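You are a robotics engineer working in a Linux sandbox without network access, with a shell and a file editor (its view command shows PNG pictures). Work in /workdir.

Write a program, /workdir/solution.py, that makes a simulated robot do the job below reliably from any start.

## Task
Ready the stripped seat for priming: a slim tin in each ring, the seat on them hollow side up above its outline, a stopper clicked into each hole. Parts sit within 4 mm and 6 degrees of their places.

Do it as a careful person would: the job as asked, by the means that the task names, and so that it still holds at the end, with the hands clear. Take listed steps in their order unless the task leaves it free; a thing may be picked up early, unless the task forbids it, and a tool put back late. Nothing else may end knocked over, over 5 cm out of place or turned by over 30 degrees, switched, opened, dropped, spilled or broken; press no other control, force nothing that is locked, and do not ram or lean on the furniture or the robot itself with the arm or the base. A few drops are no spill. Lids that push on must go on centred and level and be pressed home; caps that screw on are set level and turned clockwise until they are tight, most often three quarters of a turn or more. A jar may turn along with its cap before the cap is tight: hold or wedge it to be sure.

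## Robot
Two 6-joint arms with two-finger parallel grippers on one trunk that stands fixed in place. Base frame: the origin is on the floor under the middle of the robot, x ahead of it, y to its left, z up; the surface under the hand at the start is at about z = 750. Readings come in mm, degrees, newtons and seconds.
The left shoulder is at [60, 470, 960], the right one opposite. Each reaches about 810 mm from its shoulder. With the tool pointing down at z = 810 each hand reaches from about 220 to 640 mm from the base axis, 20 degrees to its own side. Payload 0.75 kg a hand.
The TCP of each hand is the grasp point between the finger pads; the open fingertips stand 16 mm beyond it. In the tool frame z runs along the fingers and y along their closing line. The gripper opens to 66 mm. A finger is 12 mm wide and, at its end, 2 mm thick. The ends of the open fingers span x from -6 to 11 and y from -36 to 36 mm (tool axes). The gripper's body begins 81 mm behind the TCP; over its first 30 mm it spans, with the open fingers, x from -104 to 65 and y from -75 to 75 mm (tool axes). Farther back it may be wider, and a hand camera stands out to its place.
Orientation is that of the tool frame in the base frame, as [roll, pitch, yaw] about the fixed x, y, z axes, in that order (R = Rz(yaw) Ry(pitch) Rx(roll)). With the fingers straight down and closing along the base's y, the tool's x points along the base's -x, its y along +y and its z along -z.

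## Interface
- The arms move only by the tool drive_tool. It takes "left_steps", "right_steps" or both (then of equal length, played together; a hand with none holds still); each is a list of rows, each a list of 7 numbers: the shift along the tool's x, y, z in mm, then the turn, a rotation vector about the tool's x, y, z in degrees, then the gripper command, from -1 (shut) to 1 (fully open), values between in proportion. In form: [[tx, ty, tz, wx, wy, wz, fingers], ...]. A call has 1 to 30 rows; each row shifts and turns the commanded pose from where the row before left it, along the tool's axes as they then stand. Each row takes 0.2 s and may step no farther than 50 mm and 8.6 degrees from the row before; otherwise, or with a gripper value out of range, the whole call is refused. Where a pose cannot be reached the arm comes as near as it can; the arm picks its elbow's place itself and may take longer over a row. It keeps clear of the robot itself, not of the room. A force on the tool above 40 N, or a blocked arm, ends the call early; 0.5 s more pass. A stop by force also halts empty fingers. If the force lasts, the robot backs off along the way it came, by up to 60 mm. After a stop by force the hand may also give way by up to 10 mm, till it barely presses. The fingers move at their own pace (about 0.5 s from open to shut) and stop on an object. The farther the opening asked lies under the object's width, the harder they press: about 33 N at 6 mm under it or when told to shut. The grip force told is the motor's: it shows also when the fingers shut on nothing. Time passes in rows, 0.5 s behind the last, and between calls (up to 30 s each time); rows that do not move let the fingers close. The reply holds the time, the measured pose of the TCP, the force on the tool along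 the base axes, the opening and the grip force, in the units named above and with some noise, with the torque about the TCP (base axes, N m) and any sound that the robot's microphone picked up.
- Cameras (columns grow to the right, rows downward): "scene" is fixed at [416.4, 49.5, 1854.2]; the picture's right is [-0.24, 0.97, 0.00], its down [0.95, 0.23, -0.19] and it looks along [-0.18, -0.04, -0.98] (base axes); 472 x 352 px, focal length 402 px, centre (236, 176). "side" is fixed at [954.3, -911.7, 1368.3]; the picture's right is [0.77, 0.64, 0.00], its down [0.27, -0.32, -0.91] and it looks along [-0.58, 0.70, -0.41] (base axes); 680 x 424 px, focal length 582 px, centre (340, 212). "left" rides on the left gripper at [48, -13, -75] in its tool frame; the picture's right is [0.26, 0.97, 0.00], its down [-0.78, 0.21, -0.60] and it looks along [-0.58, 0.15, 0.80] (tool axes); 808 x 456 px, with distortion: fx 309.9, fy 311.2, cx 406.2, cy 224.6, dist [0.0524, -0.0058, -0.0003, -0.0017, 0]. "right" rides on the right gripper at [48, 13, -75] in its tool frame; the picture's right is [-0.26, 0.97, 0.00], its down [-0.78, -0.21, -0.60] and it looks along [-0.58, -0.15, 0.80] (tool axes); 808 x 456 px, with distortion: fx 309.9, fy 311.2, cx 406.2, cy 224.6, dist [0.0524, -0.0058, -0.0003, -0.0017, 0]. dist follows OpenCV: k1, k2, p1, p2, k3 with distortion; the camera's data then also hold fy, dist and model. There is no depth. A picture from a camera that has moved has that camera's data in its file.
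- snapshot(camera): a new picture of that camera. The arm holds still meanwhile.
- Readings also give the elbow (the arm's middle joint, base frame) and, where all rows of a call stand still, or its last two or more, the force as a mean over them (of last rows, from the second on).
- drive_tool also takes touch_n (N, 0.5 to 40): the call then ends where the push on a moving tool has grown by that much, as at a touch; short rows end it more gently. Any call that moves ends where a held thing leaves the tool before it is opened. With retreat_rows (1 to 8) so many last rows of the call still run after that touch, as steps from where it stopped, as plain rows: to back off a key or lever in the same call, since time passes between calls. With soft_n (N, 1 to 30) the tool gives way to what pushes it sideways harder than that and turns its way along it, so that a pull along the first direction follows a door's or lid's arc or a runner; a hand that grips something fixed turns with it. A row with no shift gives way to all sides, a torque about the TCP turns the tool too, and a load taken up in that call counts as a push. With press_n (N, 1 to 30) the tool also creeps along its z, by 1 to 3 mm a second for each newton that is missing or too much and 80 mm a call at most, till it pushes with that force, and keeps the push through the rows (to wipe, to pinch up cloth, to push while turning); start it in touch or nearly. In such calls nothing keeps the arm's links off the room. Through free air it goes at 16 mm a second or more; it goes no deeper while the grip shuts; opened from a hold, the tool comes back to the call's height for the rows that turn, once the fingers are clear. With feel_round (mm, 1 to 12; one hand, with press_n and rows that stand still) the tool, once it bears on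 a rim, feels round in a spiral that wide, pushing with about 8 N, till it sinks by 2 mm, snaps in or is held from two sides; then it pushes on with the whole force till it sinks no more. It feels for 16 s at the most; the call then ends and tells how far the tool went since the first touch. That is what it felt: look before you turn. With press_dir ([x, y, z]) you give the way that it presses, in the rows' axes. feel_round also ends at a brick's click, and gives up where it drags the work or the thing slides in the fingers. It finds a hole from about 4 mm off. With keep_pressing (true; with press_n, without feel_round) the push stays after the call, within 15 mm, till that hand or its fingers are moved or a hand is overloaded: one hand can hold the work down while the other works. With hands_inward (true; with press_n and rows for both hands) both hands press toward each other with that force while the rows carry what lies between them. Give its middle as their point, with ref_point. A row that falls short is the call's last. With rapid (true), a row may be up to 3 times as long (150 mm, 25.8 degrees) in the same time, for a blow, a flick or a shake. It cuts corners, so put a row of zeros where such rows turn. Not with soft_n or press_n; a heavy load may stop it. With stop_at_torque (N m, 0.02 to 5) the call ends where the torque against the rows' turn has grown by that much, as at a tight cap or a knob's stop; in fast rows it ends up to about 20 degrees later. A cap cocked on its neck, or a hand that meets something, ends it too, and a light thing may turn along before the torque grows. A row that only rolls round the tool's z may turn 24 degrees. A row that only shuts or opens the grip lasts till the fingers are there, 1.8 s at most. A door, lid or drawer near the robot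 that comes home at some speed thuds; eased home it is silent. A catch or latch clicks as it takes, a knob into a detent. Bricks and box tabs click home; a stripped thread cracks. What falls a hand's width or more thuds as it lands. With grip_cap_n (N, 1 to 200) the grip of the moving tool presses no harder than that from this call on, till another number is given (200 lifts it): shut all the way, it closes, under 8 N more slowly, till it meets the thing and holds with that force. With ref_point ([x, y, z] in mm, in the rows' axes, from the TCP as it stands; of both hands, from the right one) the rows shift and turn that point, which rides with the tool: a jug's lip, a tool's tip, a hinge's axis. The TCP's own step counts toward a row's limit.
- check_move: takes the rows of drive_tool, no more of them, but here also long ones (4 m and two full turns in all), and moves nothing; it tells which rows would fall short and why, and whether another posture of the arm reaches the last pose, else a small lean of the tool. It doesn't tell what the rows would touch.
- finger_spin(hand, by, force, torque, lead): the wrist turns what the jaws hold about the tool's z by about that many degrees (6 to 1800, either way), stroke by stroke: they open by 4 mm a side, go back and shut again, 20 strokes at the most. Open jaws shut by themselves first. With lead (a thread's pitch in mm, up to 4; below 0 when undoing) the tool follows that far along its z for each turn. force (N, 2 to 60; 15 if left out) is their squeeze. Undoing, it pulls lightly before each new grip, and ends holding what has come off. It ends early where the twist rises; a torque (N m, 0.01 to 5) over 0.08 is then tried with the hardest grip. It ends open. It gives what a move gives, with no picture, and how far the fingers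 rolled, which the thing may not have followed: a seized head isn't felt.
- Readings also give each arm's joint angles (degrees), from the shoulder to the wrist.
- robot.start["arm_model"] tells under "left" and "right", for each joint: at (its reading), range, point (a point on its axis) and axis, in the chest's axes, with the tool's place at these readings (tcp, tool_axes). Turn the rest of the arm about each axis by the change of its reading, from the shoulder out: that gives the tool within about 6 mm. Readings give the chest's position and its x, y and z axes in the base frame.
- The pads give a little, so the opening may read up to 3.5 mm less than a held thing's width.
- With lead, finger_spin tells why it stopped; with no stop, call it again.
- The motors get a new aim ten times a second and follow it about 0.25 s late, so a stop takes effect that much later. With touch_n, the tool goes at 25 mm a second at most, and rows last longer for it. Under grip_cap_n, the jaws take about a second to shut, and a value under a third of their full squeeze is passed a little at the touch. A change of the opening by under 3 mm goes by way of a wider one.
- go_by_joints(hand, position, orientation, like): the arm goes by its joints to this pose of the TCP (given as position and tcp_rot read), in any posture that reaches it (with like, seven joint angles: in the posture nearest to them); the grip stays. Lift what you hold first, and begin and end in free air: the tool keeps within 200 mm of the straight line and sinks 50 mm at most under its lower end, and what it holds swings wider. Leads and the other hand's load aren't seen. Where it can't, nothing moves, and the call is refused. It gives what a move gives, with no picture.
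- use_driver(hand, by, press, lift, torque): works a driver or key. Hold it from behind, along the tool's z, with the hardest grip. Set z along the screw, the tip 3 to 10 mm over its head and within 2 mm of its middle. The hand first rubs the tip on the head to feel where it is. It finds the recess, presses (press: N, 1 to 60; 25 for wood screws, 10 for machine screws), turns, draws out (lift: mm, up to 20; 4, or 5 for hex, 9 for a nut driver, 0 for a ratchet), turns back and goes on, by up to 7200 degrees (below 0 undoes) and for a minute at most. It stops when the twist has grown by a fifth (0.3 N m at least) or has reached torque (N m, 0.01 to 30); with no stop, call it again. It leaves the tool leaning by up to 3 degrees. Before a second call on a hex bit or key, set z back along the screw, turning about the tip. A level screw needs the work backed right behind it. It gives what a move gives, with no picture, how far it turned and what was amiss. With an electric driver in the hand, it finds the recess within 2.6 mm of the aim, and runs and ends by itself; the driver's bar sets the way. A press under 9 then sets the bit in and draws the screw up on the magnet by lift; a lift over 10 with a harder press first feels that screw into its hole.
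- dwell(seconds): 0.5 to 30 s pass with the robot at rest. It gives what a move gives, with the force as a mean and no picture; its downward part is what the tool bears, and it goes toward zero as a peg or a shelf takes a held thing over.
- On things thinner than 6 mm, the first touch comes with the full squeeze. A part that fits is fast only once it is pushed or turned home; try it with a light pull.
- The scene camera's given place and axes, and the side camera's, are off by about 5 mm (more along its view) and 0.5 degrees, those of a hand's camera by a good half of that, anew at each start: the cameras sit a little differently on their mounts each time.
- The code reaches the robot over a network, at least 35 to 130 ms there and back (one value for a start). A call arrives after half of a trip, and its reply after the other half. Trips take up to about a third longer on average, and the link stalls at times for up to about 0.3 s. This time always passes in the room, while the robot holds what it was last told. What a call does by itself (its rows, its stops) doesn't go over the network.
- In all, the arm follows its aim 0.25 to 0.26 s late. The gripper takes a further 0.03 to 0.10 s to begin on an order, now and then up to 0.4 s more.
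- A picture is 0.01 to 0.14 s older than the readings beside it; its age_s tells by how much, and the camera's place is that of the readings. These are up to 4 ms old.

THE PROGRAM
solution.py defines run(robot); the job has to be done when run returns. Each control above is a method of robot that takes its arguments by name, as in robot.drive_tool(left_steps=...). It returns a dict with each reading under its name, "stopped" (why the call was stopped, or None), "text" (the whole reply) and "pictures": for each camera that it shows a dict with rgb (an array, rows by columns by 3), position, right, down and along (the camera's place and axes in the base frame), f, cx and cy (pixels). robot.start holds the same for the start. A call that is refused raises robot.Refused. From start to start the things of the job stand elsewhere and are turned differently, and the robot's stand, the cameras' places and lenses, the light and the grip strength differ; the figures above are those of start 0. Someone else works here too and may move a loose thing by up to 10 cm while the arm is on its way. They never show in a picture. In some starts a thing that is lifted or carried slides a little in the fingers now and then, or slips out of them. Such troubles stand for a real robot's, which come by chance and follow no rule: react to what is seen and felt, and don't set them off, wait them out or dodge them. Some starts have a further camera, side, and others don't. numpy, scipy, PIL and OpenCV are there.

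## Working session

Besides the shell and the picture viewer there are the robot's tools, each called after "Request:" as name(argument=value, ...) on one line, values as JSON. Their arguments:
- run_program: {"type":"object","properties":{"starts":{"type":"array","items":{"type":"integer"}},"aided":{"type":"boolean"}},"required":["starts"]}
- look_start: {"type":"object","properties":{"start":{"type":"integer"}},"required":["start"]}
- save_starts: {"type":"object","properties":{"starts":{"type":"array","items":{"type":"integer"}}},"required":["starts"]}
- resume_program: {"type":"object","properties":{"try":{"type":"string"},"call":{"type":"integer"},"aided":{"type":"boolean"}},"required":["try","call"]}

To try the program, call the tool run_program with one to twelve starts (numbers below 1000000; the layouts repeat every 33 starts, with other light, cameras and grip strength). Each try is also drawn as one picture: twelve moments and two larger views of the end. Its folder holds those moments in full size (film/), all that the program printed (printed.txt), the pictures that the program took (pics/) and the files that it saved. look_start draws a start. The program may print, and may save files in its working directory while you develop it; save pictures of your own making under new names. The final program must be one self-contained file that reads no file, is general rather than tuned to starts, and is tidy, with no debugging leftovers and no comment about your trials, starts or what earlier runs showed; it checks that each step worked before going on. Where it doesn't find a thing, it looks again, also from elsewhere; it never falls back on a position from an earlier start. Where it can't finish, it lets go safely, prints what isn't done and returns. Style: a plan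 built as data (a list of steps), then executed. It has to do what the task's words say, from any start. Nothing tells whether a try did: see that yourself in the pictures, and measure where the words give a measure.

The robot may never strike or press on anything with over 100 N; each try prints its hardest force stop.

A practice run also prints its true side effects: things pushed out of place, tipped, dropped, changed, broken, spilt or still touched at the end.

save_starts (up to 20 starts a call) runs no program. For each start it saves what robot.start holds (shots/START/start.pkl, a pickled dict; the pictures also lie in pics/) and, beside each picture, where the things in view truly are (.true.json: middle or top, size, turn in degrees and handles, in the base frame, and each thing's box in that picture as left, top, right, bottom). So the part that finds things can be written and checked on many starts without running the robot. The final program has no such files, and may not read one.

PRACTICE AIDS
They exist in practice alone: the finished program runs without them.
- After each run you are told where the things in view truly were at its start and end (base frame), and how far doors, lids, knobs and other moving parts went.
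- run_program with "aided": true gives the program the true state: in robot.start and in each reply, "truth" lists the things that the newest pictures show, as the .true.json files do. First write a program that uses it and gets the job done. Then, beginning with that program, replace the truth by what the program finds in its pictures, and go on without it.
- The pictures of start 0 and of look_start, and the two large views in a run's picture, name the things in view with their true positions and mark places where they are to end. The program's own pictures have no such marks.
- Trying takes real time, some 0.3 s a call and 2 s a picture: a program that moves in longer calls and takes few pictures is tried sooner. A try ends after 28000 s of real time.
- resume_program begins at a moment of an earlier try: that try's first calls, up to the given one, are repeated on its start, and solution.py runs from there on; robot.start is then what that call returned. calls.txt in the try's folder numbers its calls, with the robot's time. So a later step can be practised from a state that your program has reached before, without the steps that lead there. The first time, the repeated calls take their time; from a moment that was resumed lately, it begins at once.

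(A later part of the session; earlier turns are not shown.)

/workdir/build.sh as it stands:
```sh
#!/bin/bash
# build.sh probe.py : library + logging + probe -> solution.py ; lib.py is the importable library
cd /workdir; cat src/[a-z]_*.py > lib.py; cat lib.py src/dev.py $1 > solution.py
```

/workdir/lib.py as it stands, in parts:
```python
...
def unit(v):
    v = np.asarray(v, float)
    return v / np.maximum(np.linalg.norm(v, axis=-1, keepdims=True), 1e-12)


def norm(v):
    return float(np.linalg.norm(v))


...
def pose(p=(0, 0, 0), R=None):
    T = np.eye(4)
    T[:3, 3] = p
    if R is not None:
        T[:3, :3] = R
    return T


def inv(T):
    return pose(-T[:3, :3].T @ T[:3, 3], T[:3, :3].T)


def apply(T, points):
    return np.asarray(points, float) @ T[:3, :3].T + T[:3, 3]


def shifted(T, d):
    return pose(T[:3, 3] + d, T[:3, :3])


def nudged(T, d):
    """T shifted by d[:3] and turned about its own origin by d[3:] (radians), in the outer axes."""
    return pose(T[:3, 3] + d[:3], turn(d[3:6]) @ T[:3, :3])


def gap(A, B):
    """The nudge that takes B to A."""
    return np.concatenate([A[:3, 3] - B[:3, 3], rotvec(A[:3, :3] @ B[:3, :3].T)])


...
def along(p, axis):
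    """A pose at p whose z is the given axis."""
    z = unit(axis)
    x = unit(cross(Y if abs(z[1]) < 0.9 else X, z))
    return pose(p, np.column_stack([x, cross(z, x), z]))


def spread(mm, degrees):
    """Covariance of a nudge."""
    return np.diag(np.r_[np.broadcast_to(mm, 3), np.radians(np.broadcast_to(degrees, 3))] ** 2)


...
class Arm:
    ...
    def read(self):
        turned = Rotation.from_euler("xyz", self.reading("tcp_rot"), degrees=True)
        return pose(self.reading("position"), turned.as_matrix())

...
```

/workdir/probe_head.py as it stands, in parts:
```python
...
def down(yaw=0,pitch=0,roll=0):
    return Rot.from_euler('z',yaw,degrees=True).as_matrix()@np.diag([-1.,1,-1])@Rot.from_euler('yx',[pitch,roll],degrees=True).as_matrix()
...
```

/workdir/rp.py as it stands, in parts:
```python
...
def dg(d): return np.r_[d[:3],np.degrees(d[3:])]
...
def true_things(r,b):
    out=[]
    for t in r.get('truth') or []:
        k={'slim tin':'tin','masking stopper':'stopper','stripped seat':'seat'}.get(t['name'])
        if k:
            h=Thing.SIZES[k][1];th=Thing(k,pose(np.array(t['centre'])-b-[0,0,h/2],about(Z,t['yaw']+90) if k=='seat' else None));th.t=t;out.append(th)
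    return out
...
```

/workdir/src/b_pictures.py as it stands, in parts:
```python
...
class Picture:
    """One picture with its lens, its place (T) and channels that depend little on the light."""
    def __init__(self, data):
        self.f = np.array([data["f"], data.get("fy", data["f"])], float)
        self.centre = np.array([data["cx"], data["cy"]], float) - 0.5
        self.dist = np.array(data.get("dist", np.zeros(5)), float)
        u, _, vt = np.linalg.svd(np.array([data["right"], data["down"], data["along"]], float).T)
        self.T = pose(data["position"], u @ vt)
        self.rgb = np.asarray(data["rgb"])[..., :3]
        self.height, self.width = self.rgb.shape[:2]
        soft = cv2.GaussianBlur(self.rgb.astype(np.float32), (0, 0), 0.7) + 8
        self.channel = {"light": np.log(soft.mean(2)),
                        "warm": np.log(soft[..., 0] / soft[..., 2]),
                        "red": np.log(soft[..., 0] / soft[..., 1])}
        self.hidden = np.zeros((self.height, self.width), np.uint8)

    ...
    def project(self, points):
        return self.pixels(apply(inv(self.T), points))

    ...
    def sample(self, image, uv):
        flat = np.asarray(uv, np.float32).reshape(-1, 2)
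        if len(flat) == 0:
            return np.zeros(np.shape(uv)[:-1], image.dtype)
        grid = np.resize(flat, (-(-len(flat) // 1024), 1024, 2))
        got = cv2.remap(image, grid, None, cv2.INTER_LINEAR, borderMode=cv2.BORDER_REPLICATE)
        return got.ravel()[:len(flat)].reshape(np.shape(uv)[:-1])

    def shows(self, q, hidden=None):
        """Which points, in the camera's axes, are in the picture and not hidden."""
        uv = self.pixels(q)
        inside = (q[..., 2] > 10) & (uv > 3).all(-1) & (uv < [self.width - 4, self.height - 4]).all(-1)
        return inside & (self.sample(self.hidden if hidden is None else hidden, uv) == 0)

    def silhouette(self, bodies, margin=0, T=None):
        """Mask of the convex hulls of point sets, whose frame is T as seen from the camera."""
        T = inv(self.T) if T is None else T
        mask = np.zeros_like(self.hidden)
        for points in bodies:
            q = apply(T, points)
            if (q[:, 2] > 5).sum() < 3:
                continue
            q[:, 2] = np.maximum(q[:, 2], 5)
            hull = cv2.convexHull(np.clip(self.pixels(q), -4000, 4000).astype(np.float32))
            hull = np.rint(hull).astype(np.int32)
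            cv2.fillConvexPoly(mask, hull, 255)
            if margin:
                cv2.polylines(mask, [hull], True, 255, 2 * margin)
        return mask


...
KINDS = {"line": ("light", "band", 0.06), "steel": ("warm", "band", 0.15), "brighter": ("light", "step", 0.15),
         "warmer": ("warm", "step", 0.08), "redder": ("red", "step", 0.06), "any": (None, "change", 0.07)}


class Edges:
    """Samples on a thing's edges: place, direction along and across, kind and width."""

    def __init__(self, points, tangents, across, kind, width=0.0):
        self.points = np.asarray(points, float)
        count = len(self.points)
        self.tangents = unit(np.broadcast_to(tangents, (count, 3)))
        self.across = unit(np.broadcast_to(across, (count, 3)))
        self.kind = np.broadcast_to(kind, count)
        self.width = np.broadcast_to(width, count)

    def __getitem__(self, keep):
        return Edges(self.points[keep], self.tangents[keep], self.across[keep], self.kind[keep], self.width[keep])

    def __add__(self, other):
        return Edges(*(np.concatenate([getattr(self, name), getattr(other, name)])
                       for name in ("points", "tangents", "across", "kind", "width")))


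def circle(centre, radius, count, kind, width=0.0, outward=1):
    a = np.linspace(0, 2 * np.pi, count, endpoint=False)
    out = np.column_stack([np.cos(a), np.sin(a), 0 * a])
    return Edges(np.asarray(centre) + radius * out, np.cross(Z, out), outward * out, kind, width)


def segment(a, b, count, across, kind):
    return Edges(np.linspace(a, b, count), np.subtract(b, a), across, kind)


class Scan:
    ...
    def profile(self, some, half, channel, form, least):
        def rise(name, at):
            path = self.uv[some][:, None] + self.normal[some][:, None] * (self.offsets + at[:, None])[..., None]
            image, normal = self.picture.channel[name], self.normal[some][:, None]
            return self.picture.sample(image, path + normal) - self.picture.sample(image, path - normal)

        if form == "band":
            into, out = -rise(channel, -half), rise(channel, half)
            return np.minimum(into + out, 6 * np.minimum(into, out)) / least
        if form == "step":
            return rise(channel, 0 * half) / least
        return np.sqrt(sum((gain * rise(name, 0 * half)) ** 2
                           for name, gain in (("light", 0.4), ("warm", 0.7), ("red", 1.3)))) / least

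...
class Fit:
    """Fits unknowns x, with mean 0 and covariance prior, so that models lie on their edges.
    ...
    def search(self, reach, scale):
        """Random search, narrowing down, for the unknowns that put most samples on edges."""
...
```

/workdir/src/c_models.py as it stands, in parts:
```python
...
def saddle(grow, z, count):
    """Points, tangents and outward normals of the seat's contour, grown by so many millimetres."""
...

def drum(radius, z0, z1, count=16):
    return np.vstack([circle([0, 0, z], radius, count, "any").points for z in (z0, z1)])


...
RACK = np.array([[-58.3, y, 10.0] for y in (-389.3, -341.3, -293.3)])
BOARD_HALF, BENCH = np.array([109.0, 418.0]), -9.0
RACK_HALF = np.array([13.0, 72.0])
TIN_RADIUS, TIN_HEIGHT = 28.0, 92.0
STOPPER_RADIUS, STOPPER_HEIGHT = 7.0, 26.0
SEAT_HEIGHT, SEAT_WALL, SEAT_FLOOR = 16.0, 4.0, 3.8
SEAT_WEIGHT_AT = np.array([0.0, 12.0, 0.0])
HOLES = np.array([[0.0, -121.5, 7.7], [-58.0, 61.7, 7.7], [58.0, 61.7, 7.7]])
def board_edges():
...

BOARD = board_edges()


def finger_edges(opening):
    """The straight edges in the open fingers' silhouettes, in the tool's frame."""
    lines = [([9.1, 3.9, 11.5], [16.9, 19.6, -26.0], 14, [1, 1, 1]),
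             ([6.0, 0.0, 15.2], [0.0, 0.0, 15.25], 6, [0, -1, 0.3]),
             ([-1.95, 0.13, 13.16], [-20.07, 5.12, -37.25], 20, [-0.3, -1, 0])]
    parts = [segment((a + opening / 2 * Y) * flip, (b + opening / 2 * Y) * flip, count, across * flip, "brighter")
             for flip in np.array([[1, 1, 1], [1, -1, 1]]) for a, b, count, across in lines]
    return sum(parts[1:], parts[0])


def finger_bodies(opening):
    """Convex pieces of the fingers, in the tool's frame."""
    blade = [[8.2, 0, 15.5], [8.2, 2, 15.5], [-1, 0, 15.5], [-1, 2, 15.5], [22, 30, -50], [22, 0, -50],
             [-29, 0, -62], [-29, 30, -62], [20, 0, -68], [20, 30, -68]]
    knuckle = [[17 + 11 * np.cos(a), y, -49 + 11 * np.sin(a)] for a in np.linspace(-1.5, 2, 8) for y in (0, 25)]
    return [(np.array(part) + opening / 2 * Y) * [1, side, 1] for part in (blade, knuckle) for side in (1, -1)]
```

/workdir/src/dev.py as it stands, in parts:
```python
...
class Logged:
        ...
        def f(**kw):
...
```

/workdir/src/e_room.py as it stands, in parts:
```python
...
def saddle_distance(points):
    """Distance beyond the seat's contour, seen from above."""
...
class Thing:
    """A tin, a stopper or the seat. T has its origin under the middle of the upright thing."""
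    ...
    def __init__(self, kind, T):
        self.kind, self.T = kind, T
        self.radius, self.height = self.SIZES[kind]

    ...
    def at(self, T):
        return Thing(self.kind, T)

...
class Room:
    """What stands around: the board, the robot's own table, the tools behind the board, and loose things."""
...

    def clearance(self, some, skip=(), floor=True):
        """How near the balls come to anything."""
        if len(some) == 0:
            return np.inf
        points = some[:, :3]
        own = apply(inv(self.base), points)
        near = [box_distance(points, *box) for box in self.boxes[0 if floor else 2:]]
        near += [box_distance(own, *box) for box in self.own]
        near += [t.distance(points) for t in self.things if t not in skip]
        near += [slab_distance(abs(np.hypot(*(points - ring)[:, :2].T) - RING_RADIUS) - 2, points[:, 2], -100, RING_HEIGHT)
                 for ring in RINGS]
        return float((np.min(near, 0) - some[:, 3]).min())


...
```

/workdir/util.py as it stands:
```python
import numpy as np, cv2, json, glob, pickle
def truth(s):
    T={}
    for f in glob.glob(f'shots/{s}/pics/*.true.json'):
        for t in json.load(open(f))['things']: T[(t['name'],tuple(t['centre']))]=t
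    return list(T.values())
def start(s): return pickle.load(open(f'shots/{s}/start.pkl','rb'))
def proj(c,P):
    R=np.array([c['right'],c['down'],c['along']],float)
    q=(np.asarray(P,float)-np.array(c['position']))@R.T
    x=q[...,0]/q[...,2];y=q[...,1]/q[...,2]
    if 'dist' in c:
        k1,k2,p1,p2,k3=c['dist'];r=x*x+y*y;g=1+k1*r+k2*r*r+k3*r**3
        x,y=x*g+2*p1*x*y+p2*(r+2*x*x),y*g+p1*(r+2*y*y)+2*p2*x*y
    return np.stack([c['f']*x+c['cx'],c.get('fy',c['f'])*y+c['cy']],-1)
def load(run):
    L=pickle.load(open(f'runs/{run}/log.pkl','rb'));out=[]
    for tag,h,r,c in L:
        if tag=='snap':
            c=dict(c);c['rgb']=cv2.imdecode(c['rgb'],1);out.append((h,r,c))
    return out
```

View /workdir/v/a.png

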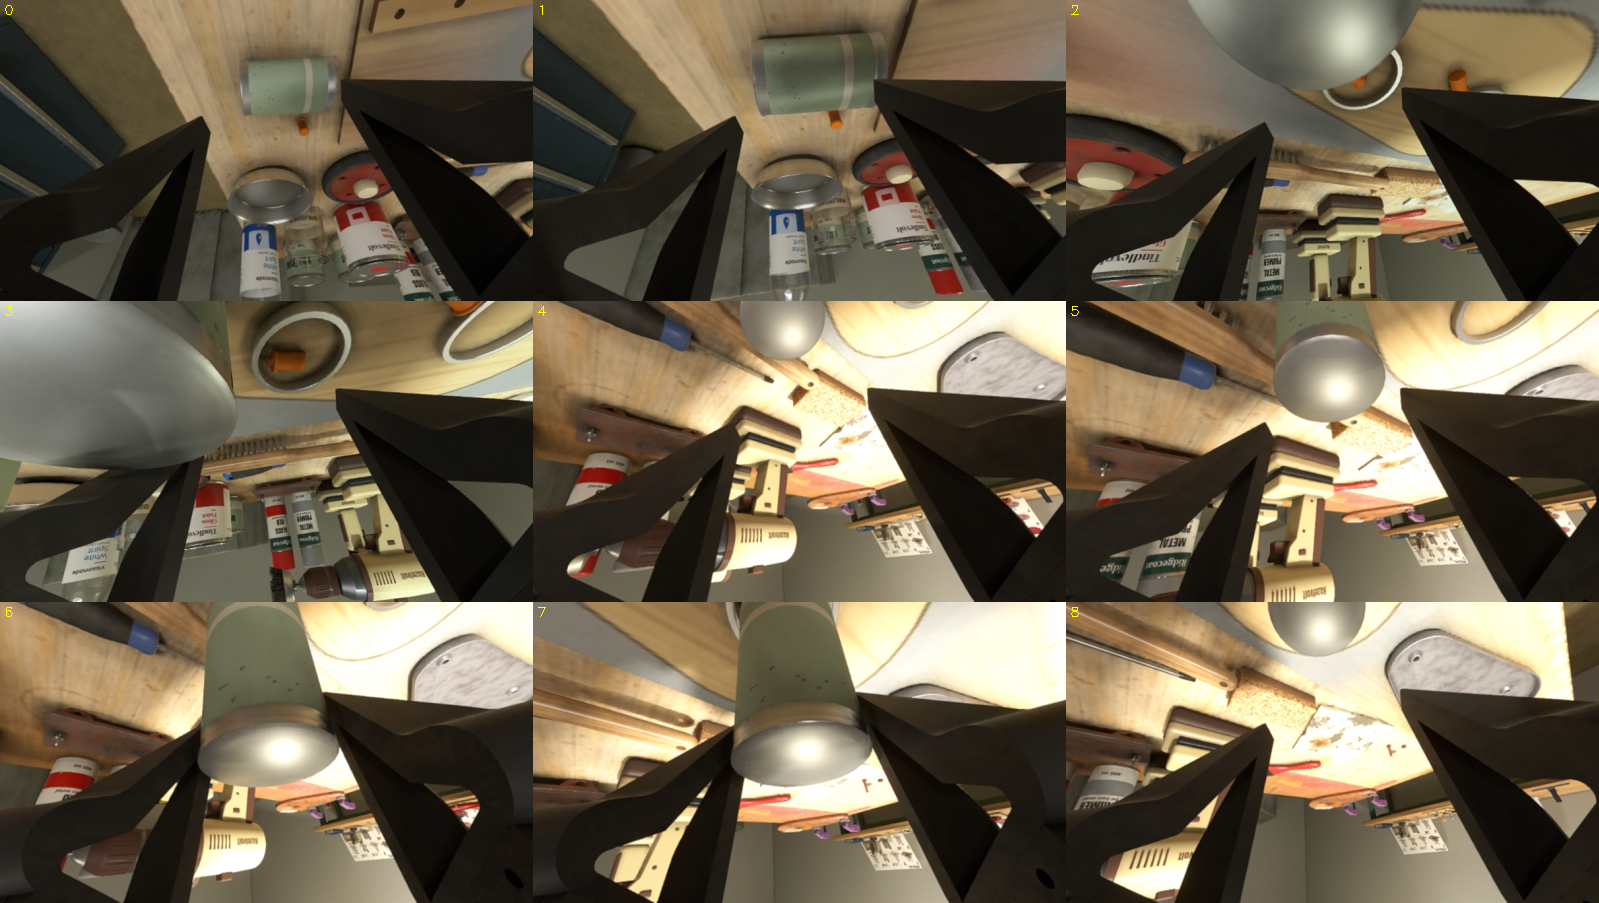

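```bash
cd /workdir; python - <<'E'
import re
s=open('src/b_pictures.py').read()
s=s.replace('''        self.channel = {"light": np.log(soft.mean(2)),
                        "warm": np.log(soft[..., 0] / soft[..., 2]),
                        "red": np.log(soft[..., 0] / soft[..., 1])}
''','''        warm, red = np.log(soft[..., 0] / soft[..., 2]), np.log(soft[..., 0] / soft[..., 1])
        self.channel = {"light": np.log(soft.mean(2)), "warm": warm, "red": red,
                        "green": 0.3 * warm - red, "orange": np.minimum(red, 0.42 * warm)}
''')
s=s.replace('''    def silhouette(self, bodies''','''    def plan_view(self, low, high, z, cell):
        """A grid of points at the height z, their pixels, and which of them show."""
        xs, ys = np.meshgrid(*(np.arange(a, b, cell) for a, b in zip(low, high)), indexing="ij")
        grid = np.dstack([xs, ys, z + 0 * xs])
        return grid, self.project(grid), self.shows(apply(inv(self.T), grid))

    def silhouette(self, bodies''')
s=s.replace('''"warmer": ("warm", "step", 0.08), "redder": ("red", "step", 0.06), "any": (None, "change", 0.07)}''','''"warmer": ("warm", "step", 0.08), "orange": ("orange", "step", 0.06), "greener": ("green", "step", 0.03),
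         "any": (None, "change", 0.07)}''')
s=s.replace('''        return np.sqrt(sum((gain * rise(name, 0 * half)) ** 2
                           for name, gain in (("light", 0.4), ("warm", 0.7), ("red", 1.3)))) / least''','''        return np.sqrt(sum((gain * rise(name, 0 * half)) ** 2 for name, gain in GAINS)) / least''')
s=s.replace('''

class Edges:''','''GAINS = (("light", 0.4), ("warm", 0.7), ("red", 1.3))


class Edges:''',1)
open('src/b_pictures.py','w').write(s)
s=open('src/c_models.py').read()
s=s.replace('''BOARD = board_edges()
''','''BOARD = board_edges()


def seat_edges(eye):
    """The edges of the seat, hollow side up, that show from the point eye."""
    def over_rim(points):
        sight = eye - points
        return saddle_distance(points + sight * ((SEAT_HEIGHT - points[:, 2]) / sight[:, 2])[:, None]) < -2.5

    edges = Edges(*saddle(0, SEAT_HEIGHT, 120), "any")
    foot = Edges(*saddle(0, 0, 120), "any")
    edges += foot[(unit(eye - foot.points) * foot.across).sum(1) > 0.3]
    points, tangents, out = saddle(-4.3, SEAT_FLOOR, 120)
    edges += Edges(points, tangents, -out, "brighter")[over_rim(points)]
    for hole in HOLES:
        base = circle([*hole[:2], SEAT_FLOOR], 8.8, 20, "brighter")
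        sight = unit(eye - base.points)
        boss = base[(sight * base.across).sum(1) * 3.9 + sight[:, 2] * 3.1 > 0.5]
        boss += circle(hole, 5.7, 16, "brighter", outward=-1) + circle(hole, 3.8, 12, "brighter")
        edges += boss[over_rim(boss.points)]
    return edges


def outline_of(profile, eye, count, kind):
    """The silhouette of a turned shape, whose profile lists radii and heights from its foot up."""
    r, z = np.array(profile, float).T
    normals = unit(np.vstack([[0, -1], np.column_stack([np.diff(z), -np.diff(r)]), [0, 1]]))
    far, bearing, parts = np.hypot(*eye[:2]), np.arctan2(eye[1], eye[0]), []
    for k in range(len(r)):
        rim, (out, up) = circle(z[k] * Z, r[k], count, kind), normals[k] + normals[k + 1]
        parts.append(Edges(rim.points, rim.tangents, -out * rim.across - up * Z, kind))
        out, up = normals[k + 1]
        cos = (out * r[k] - up * (eye[2] - z[k])) / max(out * far, 1e-6)
        for a in (bearing + np.array([1, -1]) * np.arccos(cos)) if abs(cos) < 1 and k + 1 < len(r) else ():
            way = np.array([np.cos(a), np.sin(a), 0])
            ends = [r[j] * way + z[j] * Z for j in (k, k + 1)]
            parts.append(segment(*ends, 2 + int(norm(ends[1] - ends[0]) * count / (6 * r.max())), -way, kind)[1:-1])
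    edges = sum(parts[1:], parts[0])
    p, sight = edges.points[:, None], unit(eye - edges.points)[:, None]
    nearest = -(p * sight)[..., :2].sum(2) / np.maximum((sight[..., :2] ** 2).sum(2), 1e-9)
    steps = np.hstack([nearest, (z - p[..., 2]) / np.where(abs(sight[..., 2]) < 1e-6, 1e-6, sight[..., 2])])
    q = p + sight * steps[..., None]
    inside = np.interp(q[..., 2], np.r_[z[0] - 0.01, z, z[-1] + 0.01], np.r_[0, r, 0]) - np.hypot(q[..., 0], q[..., 1])
    return edges[inside.max(1) < 0.02 * r.max()]


def stopper_edges(eye):
    edges = outline_of(STOPPER_PROFILE, eye, 32, "orange")
    top = circle(STOPPER_HEIGHT * Z, STOPPER_PROFILE[-1][0], 20, "brighter", outward=-1)
    sight = unit(eye - top.points)
    return edges + top[(sight[:, 2] > 0.2) & ((sight * top.across).sum(1) < -0.15)]


def tin_edges(eye):
    edges = outline_of([(TIN_RADIUS, 0), (TIN_RADIUS, TIN_HEIGHT)], eye, 48, "any")
    on_label = (edges.points[:, 2] > TIN_BANDS[0]) & (edges.points[:, 2] < TIN_BANDS[-1])
    edges.kind = np.where(on_label, "greener", "any")
    for z, way in zip(TIN_BANDS, (1, -1, 1, -1)):
        band = circle(z * Z, TIN_RADIUS, 40, "greener")
        facing = (unit(eye - band.points) * band.across).sum(1) > 0.25
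        edges += Edges(band.points, band.tangents, way * Z, "greener")[facing]
    return edges
''')
s=s.replace('''STOPPER_RADIUS, STOPPER_HEIGHT = 7.0, 26.0
''','''TIN_BANDS = (8.0, 19.0, 25.0, 84.0)     # heights of the label's lower edge, its pale stripe, and its upper edge
STOPPER_RADIUS, STOPPER_HEIGHT = 7.0, 26.0
STOPPER_PROFILE = [(2.8, 0), (3.1, 4.7), (7.0, 4.8), (7.0, 7.0), (5.5, 8.0), (5.5, 20.5), (6.25, 22.0), (6.25, 25.0), (5.5, 26.0)]
''')
# move saddle_distance next to saddle
e=open('src/e_room.py').read()
m=re.search(r'def saddle_distance.*?\n\n\n',e,re.S);e=e.replace(m.group(0),'');s=s.replace('def drum(',m.group(0)+'def drum(')
open('src/c_models.py','w').write(s);open('src/e_room.py','w').write(e)
E
cat > src/f_sight.py <<'E'


# ---------------------------------------------------------------- finding things in pictures

EDGES = {"tin": tin_edges, "stopper": stopper_edges, "seat": seat_edges}
WORK_AREA = np.array([[-160.0, -700.0], [190.0, 560.0]])


def flat_matches(picture, edges, z, low, high, yaws, count=4, cell=3.0):
    """The poses, between the corners low and high at the height z, where a flat model best meets edges."""
    pad = int(np.linalg.norm(edges.points[:, :2], axis=1).max() / cell) + 2
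    grid, uv, shown = picture.plan_view(np.subtract(low, pad * cell), np.add(high, pad * cell), z, cell)
    slopes = np.array([np.gradient(gain * cv2.GaussianBlur(picture.sample(picture.channel[name], uv), (0, 0), 0.7))
                       for name, gain in GAINS])
    merits = []
    for a in np.arange(12) * np.pi / 12:
        merit = np.minimum(np.linalg.norm(slopes[:, 0] * np.cos(a) + slopes[:, 1] * np.sin(a), axis=0) / 0.05, 1)
        merits.append((cv2.GaussianBlur(merit, (0, 0), 1) - cv2.GaussianBlur(merit, (0, 0), 6)) * shown)
    rows, columns = np.array(shown.shape) - 2 * pad
    found = []
    for R in (about(Z, yaw) for yaw in yaws):
        across, cells = edges.across @ R.T, np.rint(edges.points @ R.T / cell).astype(int) + pad
        ways = np.rint(np.arctan2(across[:, 1], across[:, 0]) * 12 / np.pi).astype(int) % 12
        score = sum(merits[way][i:i + rows, j:j + columns] for way, (i, j, _) in zip(ways, cells))
        for _ in range(2):
            i, j = np.unravel_index(score.argmax(), score.shape)
            found.append((score[i, j], pose(grid[i + pad, j + pad], R)))
            score[max(i - 15, 0):i + 15, max(j - 15, 0):j + 15] = -np.inf
    return [T for _, T in sorted(found, key=lambda match: -match[0])[:count]]


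def find_board(picture):
    """The board's pose in the base frame, from a fixed camera; None if it doesn't show."""
    best = 0, None
    for T in flat_matches(picture, BOARD, BENCH_IN_BASE - BENCH, (250, -250), (750, 400), range(-15, 16, 3), 6):
        fit = Fit([(picture, lambda eye: BOARD, lambda x: inv(picture.T) @ nudged(T, x), None)], spread([4, 4, 6], [0.4, 0.4, 1.5]))
        if fit.found[0] > max(best[0], 100) and fit.share[0] > 0.35:
            best = fit.found[0], nudged(T, fit.x)
    return best[1]


def fit_thing(picture, thing, prior, covers=()):
    """The thing moved to where the picture shows it; its share tells how many of its edges were met."""
    centre = thing.height / 2 * Z
    start = thing.T @ pose(centre)
    fit = Fit([(picture, EDGES[thing.kind], lambda x: inv(picture.T) @ nudged(start, x) @ pose(-centre),
                picture.hidden | picture.silhouette(covers, 2))], prior)
    fitted = thing.at(nudged(start, fit.x) @ pose(-centre))
    fitted.share = fit.found[0] / (fit.found[0] / max(fit.share[0], 1e-6) + 6)
    return fitted


def find_seat(picture, z, low, high, covers=()):
    """The seat, hollow side up with its underside at the height z; None if it doesn't show."""
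    rim = Edges(*saddle(-2, 0, 120), "any")
    seats = [fit_thing(picture, Thing("seat", shifted(T, -12 * Z)), spread([4, 4, 2], [1, 1, 3]), covers)
             for T in flat_matches(picture, rim, z + 12, low, high, range(0, 360, 4))]
    seat = max(seats, key=lambda seat: seat.share)
    return seat if seat.share > 0.4 else None


def colour_spots(picture, kind, z, low, high):
    """Places at the height z where the colour of a tin's label or of a stopper stands out."""
    channel, cell, width, least = {"tin": ("green", 4.0, 130, 0.035), "stopper": ("orange", 1.5, 26, 0.12)}[kind]
    grid, uv, shown = picture.plan_view(low, high, z, cell)
    if not shown.any():
        return []
    colour = picture.sample(picture.channel[channel], uv)
    colour[~shown] = np.median(colour[shown])
    colour = cv2.GaussianBlur(colour, (0, 0), 2.0)
    disc = cv2.getStructuringElement(cv2.MORPH_ELLIPSE, (int(width / cell) | 1,) * 2)
    excess = colour - np.maximum(cv2.morphologyEx(colour, cv2.MORPH_OPEN, disc), np.median(colour[shown]))
    spots = []
    while excess.max() > least and len(spots) < 8:
        peak = np.unravel_index(excess.argmax(), excess.shape)
        near = np.linalg.norm(grid - grid[peak], axis=2) < 0.45 * width + 8
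        spots.append(np.average(grid[near], axis=0, weights=np.maximum(excess[near] - excess[peak] / 2, 0)))
        excess[near] = 0
    return spots


def identify(picture, kind, spot, room, covers):
    """The tin or stopper that shows in the direction of spot, standing or lying, as it fits best."""
    radius, height = Thing.SIZES[kind]
    sight = unit(spot - picture.T[:3, 3])
    depth = 1.0 + norm(spot - picture.T[:3, 3]) / 150

    def resting(rise):
        """The thing's middle if that is so high above the ground."""
        for level in room.levels():
            middle = spot + sight * (level + rise - spot[2]) / sight[2] + (kind == "tin") * 12 * unit(sight * [1, 1, 0])
            if room.ground(middle) >= level - 1:
                break
        return middle

    wide = radius / 3 + 1
    standing = Thing(kind, pose(resting(height / 2) - height / 2 * Z))
    tilt = 5.0 if kind == "tin" else 1.5
    best = fit_thing(picture, standing, spread([wide, wide, depth], [tilt, tilt, 0.1]), covers)
    best.share += 0.05
    for heading in range(0, 360, 45) if best.share < 0.85 else ():
        lying = Thing(kind, along(resting(radius), about(Z, heading) @ X) @ pose(-height / 2 * Z))
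        best = max(best, fit_thing(picture, lying, spread([wide, wide, depth], [3, 3, 14]), covers), key=lambda t: t.share)
    return best


def find_things(picture, kind, room, low=WORK_AREA[0], high=WORK_AREA[1], level=0.0):
    """The tins or stoppers that a picture shows between the corners low and high, the clearest first."""
    found = []
    for spot in colour_spots(picture, kind, level + Thing.SIZES[kind][1] / 2.5, low, high):
        thing = identify(picture, kind, spot, room, [])
        found.append(thing)
    kept = []
    for thing in sorted(found, key=lambda thing: -thing.share):
        if thing.share > 0.4 and all(norm(thing.middle - other.middle) > 1.6 * thing.radius for other in kept):
            kept.append(thing)
    return kept
E
python - <<'E'
s=open('/workdir/src/c_models.py').read()
s=s.replace('RACK_HALF = np','BENCH_IN_BASE = 750.0\nRACK_HALF = np')
open('/workdir/src/c_models.py','w').write(s)
e=open('/workdir/src/e_room.py').read()
import re
m=re.search(r'def ground.*?\n\n\n',e,re.S);e=e.replace(m.group(0),'')
e=e.replace('''    def clearance(self''','''    def levels(self):
        """The heights that things may rest at, from the top down."""
        return [t.foot[2] + SEAT_FLOOR for t in self.things if t.kind == "seat"] + [RACK[1, 2], 0.0, BENCH]

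    def ground(self, point):
        """Height of the seat's floor, the rack, the board or the bench under a point."""
        for seat in (t for t in self.things if t.kind == "seat" and point[2] > t.foot[2]):
            if saddle_distance(apply(inv(seat.T), [point]))[0] < 0:
                return seat.foot[2] + SEAT_FLOOR
        if (abs(point[:2] - RACK[1, :2]) < RACK_HALF).all():
            return RACK[1, 2]
        return 0.0 if (abs(point[:2]) < BOARD_HALF + 1).all() else BENCH

    def clearance(self''')
e=e.replace('''        self.kind, self.T = kind, T
''','''        self.kind, self.T, self.share = kind, T, 1.0
''')
open('/workdir/src/e_room.py','w').write(e)
E
./build.sh /dev/null
cat > t6.py <<'E'
from rp import *
from util import *
import time
for s in range(33):
    st=start(s);b=np.array([t for t in truth(s) if t['name']=='spraying board'][0]['centre']);t0=time.time();out=[]
    p=Picture(st['pictures']['scene']);B=find_board(p)
    if B is None: print(s,'no board');continue
    p.T=inv(B)@p.T;t1=time.time();seat=find_seat(p,0,(-130,100),(130,480));t2=time.time();room=Room(pose(-b))
    T=true_things({'truth':truth(s)},b);ts=[t for t in T if t.kind=='seat'][0]
    def errs(k):
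        F=find_things(p,k,room);tr=[t for t in T if t.kind==k]
        return len(tr),[(int(min([norm(f.middle-t.middle) for t in tr]+[999])),int(f.tilt),round(f.share,1)) for f in F]
    print(s,dg(gap(B,pose(b)))[[0,1,2,5]].round(),'seat',None if seat is None else (dg(gap(seat.T,ts.T))[[0,1,5]].round(),round(seat.share,2)),*errs('stopper'),*errs('tin'),np.diff([t0,t1,t2,time.time()]).round(1))
E
python t6.py 2>&1 | sed 's/np.float64//g'
```

```text
0 [ 4. -1.  7. -0.] seat (array([-1.,  3., -0.]), (0.79)) 3 [(3, 0, (1.0)), (3, 0, (0.9)), (4, 0, (0.9)), (313, 0, (0.6)), (586, 90, (0.6)), (181, 90, (0.6))] 2 [(7, 7, (1.0))] [0.5 0.3 2.2]
1 [0. 1. 5. 1.] seat (array([ 1.,  4., -0.]), (0.54)) 3 [(3, 0, (1.0)), (1, 0, (1.0)), (3, 0, (1.0)), (354, 90, (0.6))] 2 [(5, 2, (1.0)), (2, 2, (0.5))] [0.5 0.3 0.9]
2 [ 7. -4.  5. -0.] seat (array([0., 2., 0.]), (0.72)) 3 [(2, 0, (1.0)), (3, 0, (0.9)), (4, 0, (0.9)), (210, 0, (0.7)), (446, 0, (0.6)), (146, 0, (0.6))] 2 [(12, 9, (0.8)), (4, 3, (0.8)), (259, 19, (0.5))] [0.5 0.3 4.1]
3 [-6. -4. 12. -0.] seat (array([ 0.,  3., -0.]), (0.69)) 3 [(2, 0, (1.0)), (2, 0, (1.0)), (3, 0, (0.9)), (134, 90, (0.6))] 2 [(3, 1, (0.6))] [0.5 0.3 1.3]
4 [ -1. -15.  17.   1.] seat (array([ 0.,  2., -0.]), (0.82)) 3 [(3, 0, (1.0)), (3, 0, (1.0)), (2, 0, (0.9)), (301, 0, (0.5))] 2 [(2, 2, (1.0))] [0.5 0.3 0.8]
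5 [-4. -6.  1.  0.] seat (array([-0.,  0., -1.]), (0.73)) 3 [(2, 0, (1.0)), (2, 0, (1.0)), (4, 0, (1.0)), (198, 90, (0.6)), (165, 90, (0.6)), (113, 89, (0.5))] 2 [(3, 2, (0.6)), (531, 9, (0.4))] [0.5 0.3 2.8]
6 [ 7. -0. 15. -0.] seat (array([-0.,  3., -0.]), (0.8)) 3 [(5, 0, (1.0)), (3, 0, (1.0)), (3, 0, (0.9)), (198, 89, (0.6))] 2 [(9, 2, (0.8)), (2, 1, (0.7))] [0.5 0.3 1. ]
7 [  5.  -6. -11.   1.] seat (array([-0.,  2., -0.]), (0.73)) 3 [(3, 0, (1.0)), (3, 0, (1.0)), (4, 0, (0.9)), (172, 90, (0.7)), (414, 0, (0.5))] 2 [(11, 8, (0.8)), (3, 1, (0.8))] [0.5 0.3 2.3]
8 [ 8. -4. -2. -0.] seat (array([ 0.,  0., -0.]), (0.73)) 3 [(3, 0, (1.0)), (2, 0, (1.0)), (3, 0, (1.0)), (163, 0, (0.7))] 2 [(3, 0, (0.5)), (350, 8, (0.4))] [0.5 0.3 1.1]
9 [2. 8. 4. 1.] seat (array([ 0.,  2., -0.]), (0.78)) 3 [(4, 0, (0.9)), (2, 0, (0.9)), (4, 0, (0.9)), (220, 89, (0.6)), (223, 90, (0.6)), (104, 90, (0.4))] 2 [(8, 2, (0.9)), (3, 1, (0.7))] [0.5 0.3 1.5]
10 [ 3. -7. -3.  0.] seat (array([ 0.,  2., -0.]), (0.8)) 3 [(2, 0, (1.0)), (3, 0, (1.0)), (3, 0, (0.9)), (220, 91, (0.6)), (156, 90, (0.6))] 2 [(4, 1, (0.9)), (2, 2, (0.6))] [0.5 0.3 2. ]
11 [8. 0. 5. 0.] seat (array([-0.,  3., -0.]), (0.6)) 3 [(1, 0, (1.0)), (2, 0, (0.9)), (3, 0, (0.9)), (168, 90, (0.5))] 2 [(9, 5, (0.8)), (3, 0, (0.6))] [0.5 0.3 2.3]
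12 [ 3. -8. -5. -0.] seat (array([ 1.,  1., -0.]), (0.5)) 3 [(2, 0, (1.0)), (2, 0, (1.0)), (3, 0, (1.0))] 2 [(6, 1, (0.8)), (9, 1, (0.7))] [0.5 0.3 1.7]
13 [-3. -8. 10. -1.] seat (array([0., 2., 0.]), (0.76)) 3 [(2, 0, (1.0)), (3, 0, (1.0)), (2, 0, (1.0)), (203, 90, (0.5)), (215, 0, (0.5))] 2 [(3, 2, (0.9))] [0.5 0.3 1.1]
14 [ 1.  0. -2.  0.] seat (array([ 1.,  1., -0.]), (0.65)) 3 [(1, 0, (1.0)), (4, 0, (1.0)), (1, 0, (0.8)), (213, 0, (0.6))] 2 [(5, 1, (0.7)), (3, 1, (0.6))] [0.5 0.3 1.1]
15 [ 0.  3. -2. -0.] seat (array([ 0.,  2., -0.]), (0.71)) 3 [(3, 0, (0.9)), (3, 0, (0.9)), (5, 90, (0.9)), (444, 89, (0.6))] 2 [(10, 2, (1.0)), (2, 3, (0.5))] [0.5 0.3 1.8]
16 [-3.  7.  8.  0.] seat (array([-0.,  1., -0.]), (0.74)) 3 [(2, 0, (1.0)), (4, 0, (1.0)), (4, 0, (0.9)), (142, 89, (0.6))] 2 [(5, 2, (0.8)), (3, 2, (0.8))] [0.5 0.3 1.9]
17 [ 5.  3.  7. -0.] seat (array([ 0.,  3., -0.]), (0.67)) 3 [(3, 0, (1.0)), (3, 0, (0.9)), (10, 90, (0.8)), (240, 0, (0.7)), (201, 0, (0.6)), (188, 89, (0.5))] 2 [(5, 2, (0.7)), (8, 4, (0.6))] [0.4 0.3 1.8]
18 [ 3. -4. 12. -0.] seat (array([-1.,  3.,  0.]), (0.63)) 3 [(3, 0, (1.0)), (4, 0, (1.0)), (3, 0, (0.9)), (253, 90, (0.6))] 2 [] [0.4 0.3 0.3]
19 [-1.  2. 11. -0.] seat (array([ 1.,  2., -0.]), (0.75)) 3 [(3, 0, (1.0)), (3, 0, (0.9)), (2, 0, (0.8)), (392, 0, (0.5)), (224, 90, (0.5))] 2 [(2, 2, (0.7)), (2, 3, (0.4))] [0.5 0.3 2.2]
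20 [-2. -9.  7. -0.] seat (array([ 1.,  1., -1.]), (0.73)) 3 [(3, 0, (1.0)), (5, 0, (1.0)), (4, 0, (0.9)), (243, 89, (0.6)), (141, 90, (0.6)), (145, 90, (0.6)), (157, 90, (0.5))] 2 [(158, 11, (0.5))] [0.5 0.3 1.2]
21 [-3. -9. 15. -0.] seat (array([0., 1., 0.]), (0.75)) 3 [(2, 0, (1.0)), (6, 88, (0.7)), (3, 0, (0.6)), (138, 0, (0.6)), (112, 90, (0.5))] 2 [(9, 2, (0.9)), (8, 2, (0.7))] [0.5 0.3 1.7]
22 [-7. -2.  3.  0.] seat (array([ 0.,  1., -0.]), (0.82)) 3 [(2, 0, (1.0)), (2, 91, (0.8)), (3, 88, (0.7)), (235, 90, (0.6))] 2 [(2, 3, (0.7)), (2, 2, (0.5))] [0.5 0.3 1.2]
23 [ 13. -13.  13.   0.] seat (array([-0.,  3.,  0.]), (0.82)) 3 [(4, 0, (1.0)), (4, 0, (1.0)), (4, 0, (0.9)), (126, 90, (0.6))] 2 [(4, 0, (0.8)), (1, 2, (0.7))] [0.5 0.3 1.1]
24 [-3.  8.  5.  0.] seat (array([ 1.,  4., -0.]), (0.74)) 3 [(4, 0, (1.0)), (2, 0, (1.0)), (3, 0, (0.9)), (74, 90, (0.7)), (247, 90, (0.5)), (97, 90, (0.5)), (203, 90, (0.4)), (121, 90, (0.4))] 2 [(8, 2, (0.8)), (5, 0, (0.8))] [0.5 0.3 2.2]
25 [ 0.  1.  7. -0.] seat (array([0., 2., 0.]), (0.82)) 3 [(3, 0, (1.0)), (2, 0, (1.0)), (5, 0, (1.0)), (189, 89, (0.6)), (229, 89, (0.5)), (590, 0, (0.5))] 2 [(12, 93, (0.8)), (2, 2, (0.7))] [0.5 0.3 2.4]
26 [ 4.  1. 12. -0.] seat (array([0., 3., 0.]), (0.76)) 3 [(3, 0, (1.0)), (2, 0, (1.0)), (5, 90, (0.7)), (74, 90, (0.6)), (254, 89, (0.6)), (293, 91, (0.6))] 2 [(4, 1, (0.8)), (10, 2, (0.8))] [0.5 0.3 2. ]
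27 [ 3. -1. 13.  0.] seat (array([-0.,  1., -0.]), (0.67)) 3 [(2, 0, (1.0)), (2, 0, (0.9)), (3, 0, (0.9)), (308, 90, (0.6)), (261, 89, (0.6))] 2 [(8, 2, (0.8)), (200, 1, (0.6)), (3, 2, (0.5)), (325, 8, (0.4))] [0.4 0.3 1.9]
28 [-7.  4.  5.  0.] seat (array([ 0.,  1., -0.]), (0.71)) 3 [(1, 0, (1.0)), (1, 0, (1.0)), (6, 0, (0.9)), (185, 0, (0.6)), (190, 91, (0.6))] 2 [(2, 0, (0.8)), (13, 1, (0.8))] [0.4 0.3 1.1]
29 [  1. -15.  12.  -0.] seat (array([-1.,  1., -0.]), (0.79)) 3 [(2, 0, (1.0)), (3, 0, (0.9)), (5, 91, (0.8)), (142, 90, (0.6)), (124, 91, (0.6))] 2 [(3, 2, (0.7)), (3, 2, (0.7))] [0.4 0.3 2. ]
30 [-11.  -2.   6.   0.] seat (array([0., 1., 0.]), (0.7)) 3 [(4, 0, (1.0)), (2, 0, (0.9)), (4, 0, (0.8)), (286, 89, (0.6)), (302, 91, (0.5))] 2 [(12, 1, (0.8)), (1, 2, (0.6))] [0.4 0.3 1.4]
31 [ 2.  9. 11.  1.] seat (array([0., 4., 0.]), (0.79)) 3 [(5, 0, (1.0)), (3, 0, (1.0)), (2, 0, (1.0)), (117, 89, (0.5))] 2 [(2, 2, (0.7)), (1, 0, (0.6))] [0.4 0.2 3.3]
32 [-1. -7.  2. -0.] seat (array([ 1.,  2., -0.]), (0.77)) 3 [(2, 0, (1.0)), (4, 0, (0.9)), (1, 0, (0.9)), (187, 90, (0.6)), (216, 91, (0.6))] 2 [(17, 9, (0.8)), (3, 2, (0.5))] [0.4 0.2 2.9]
```

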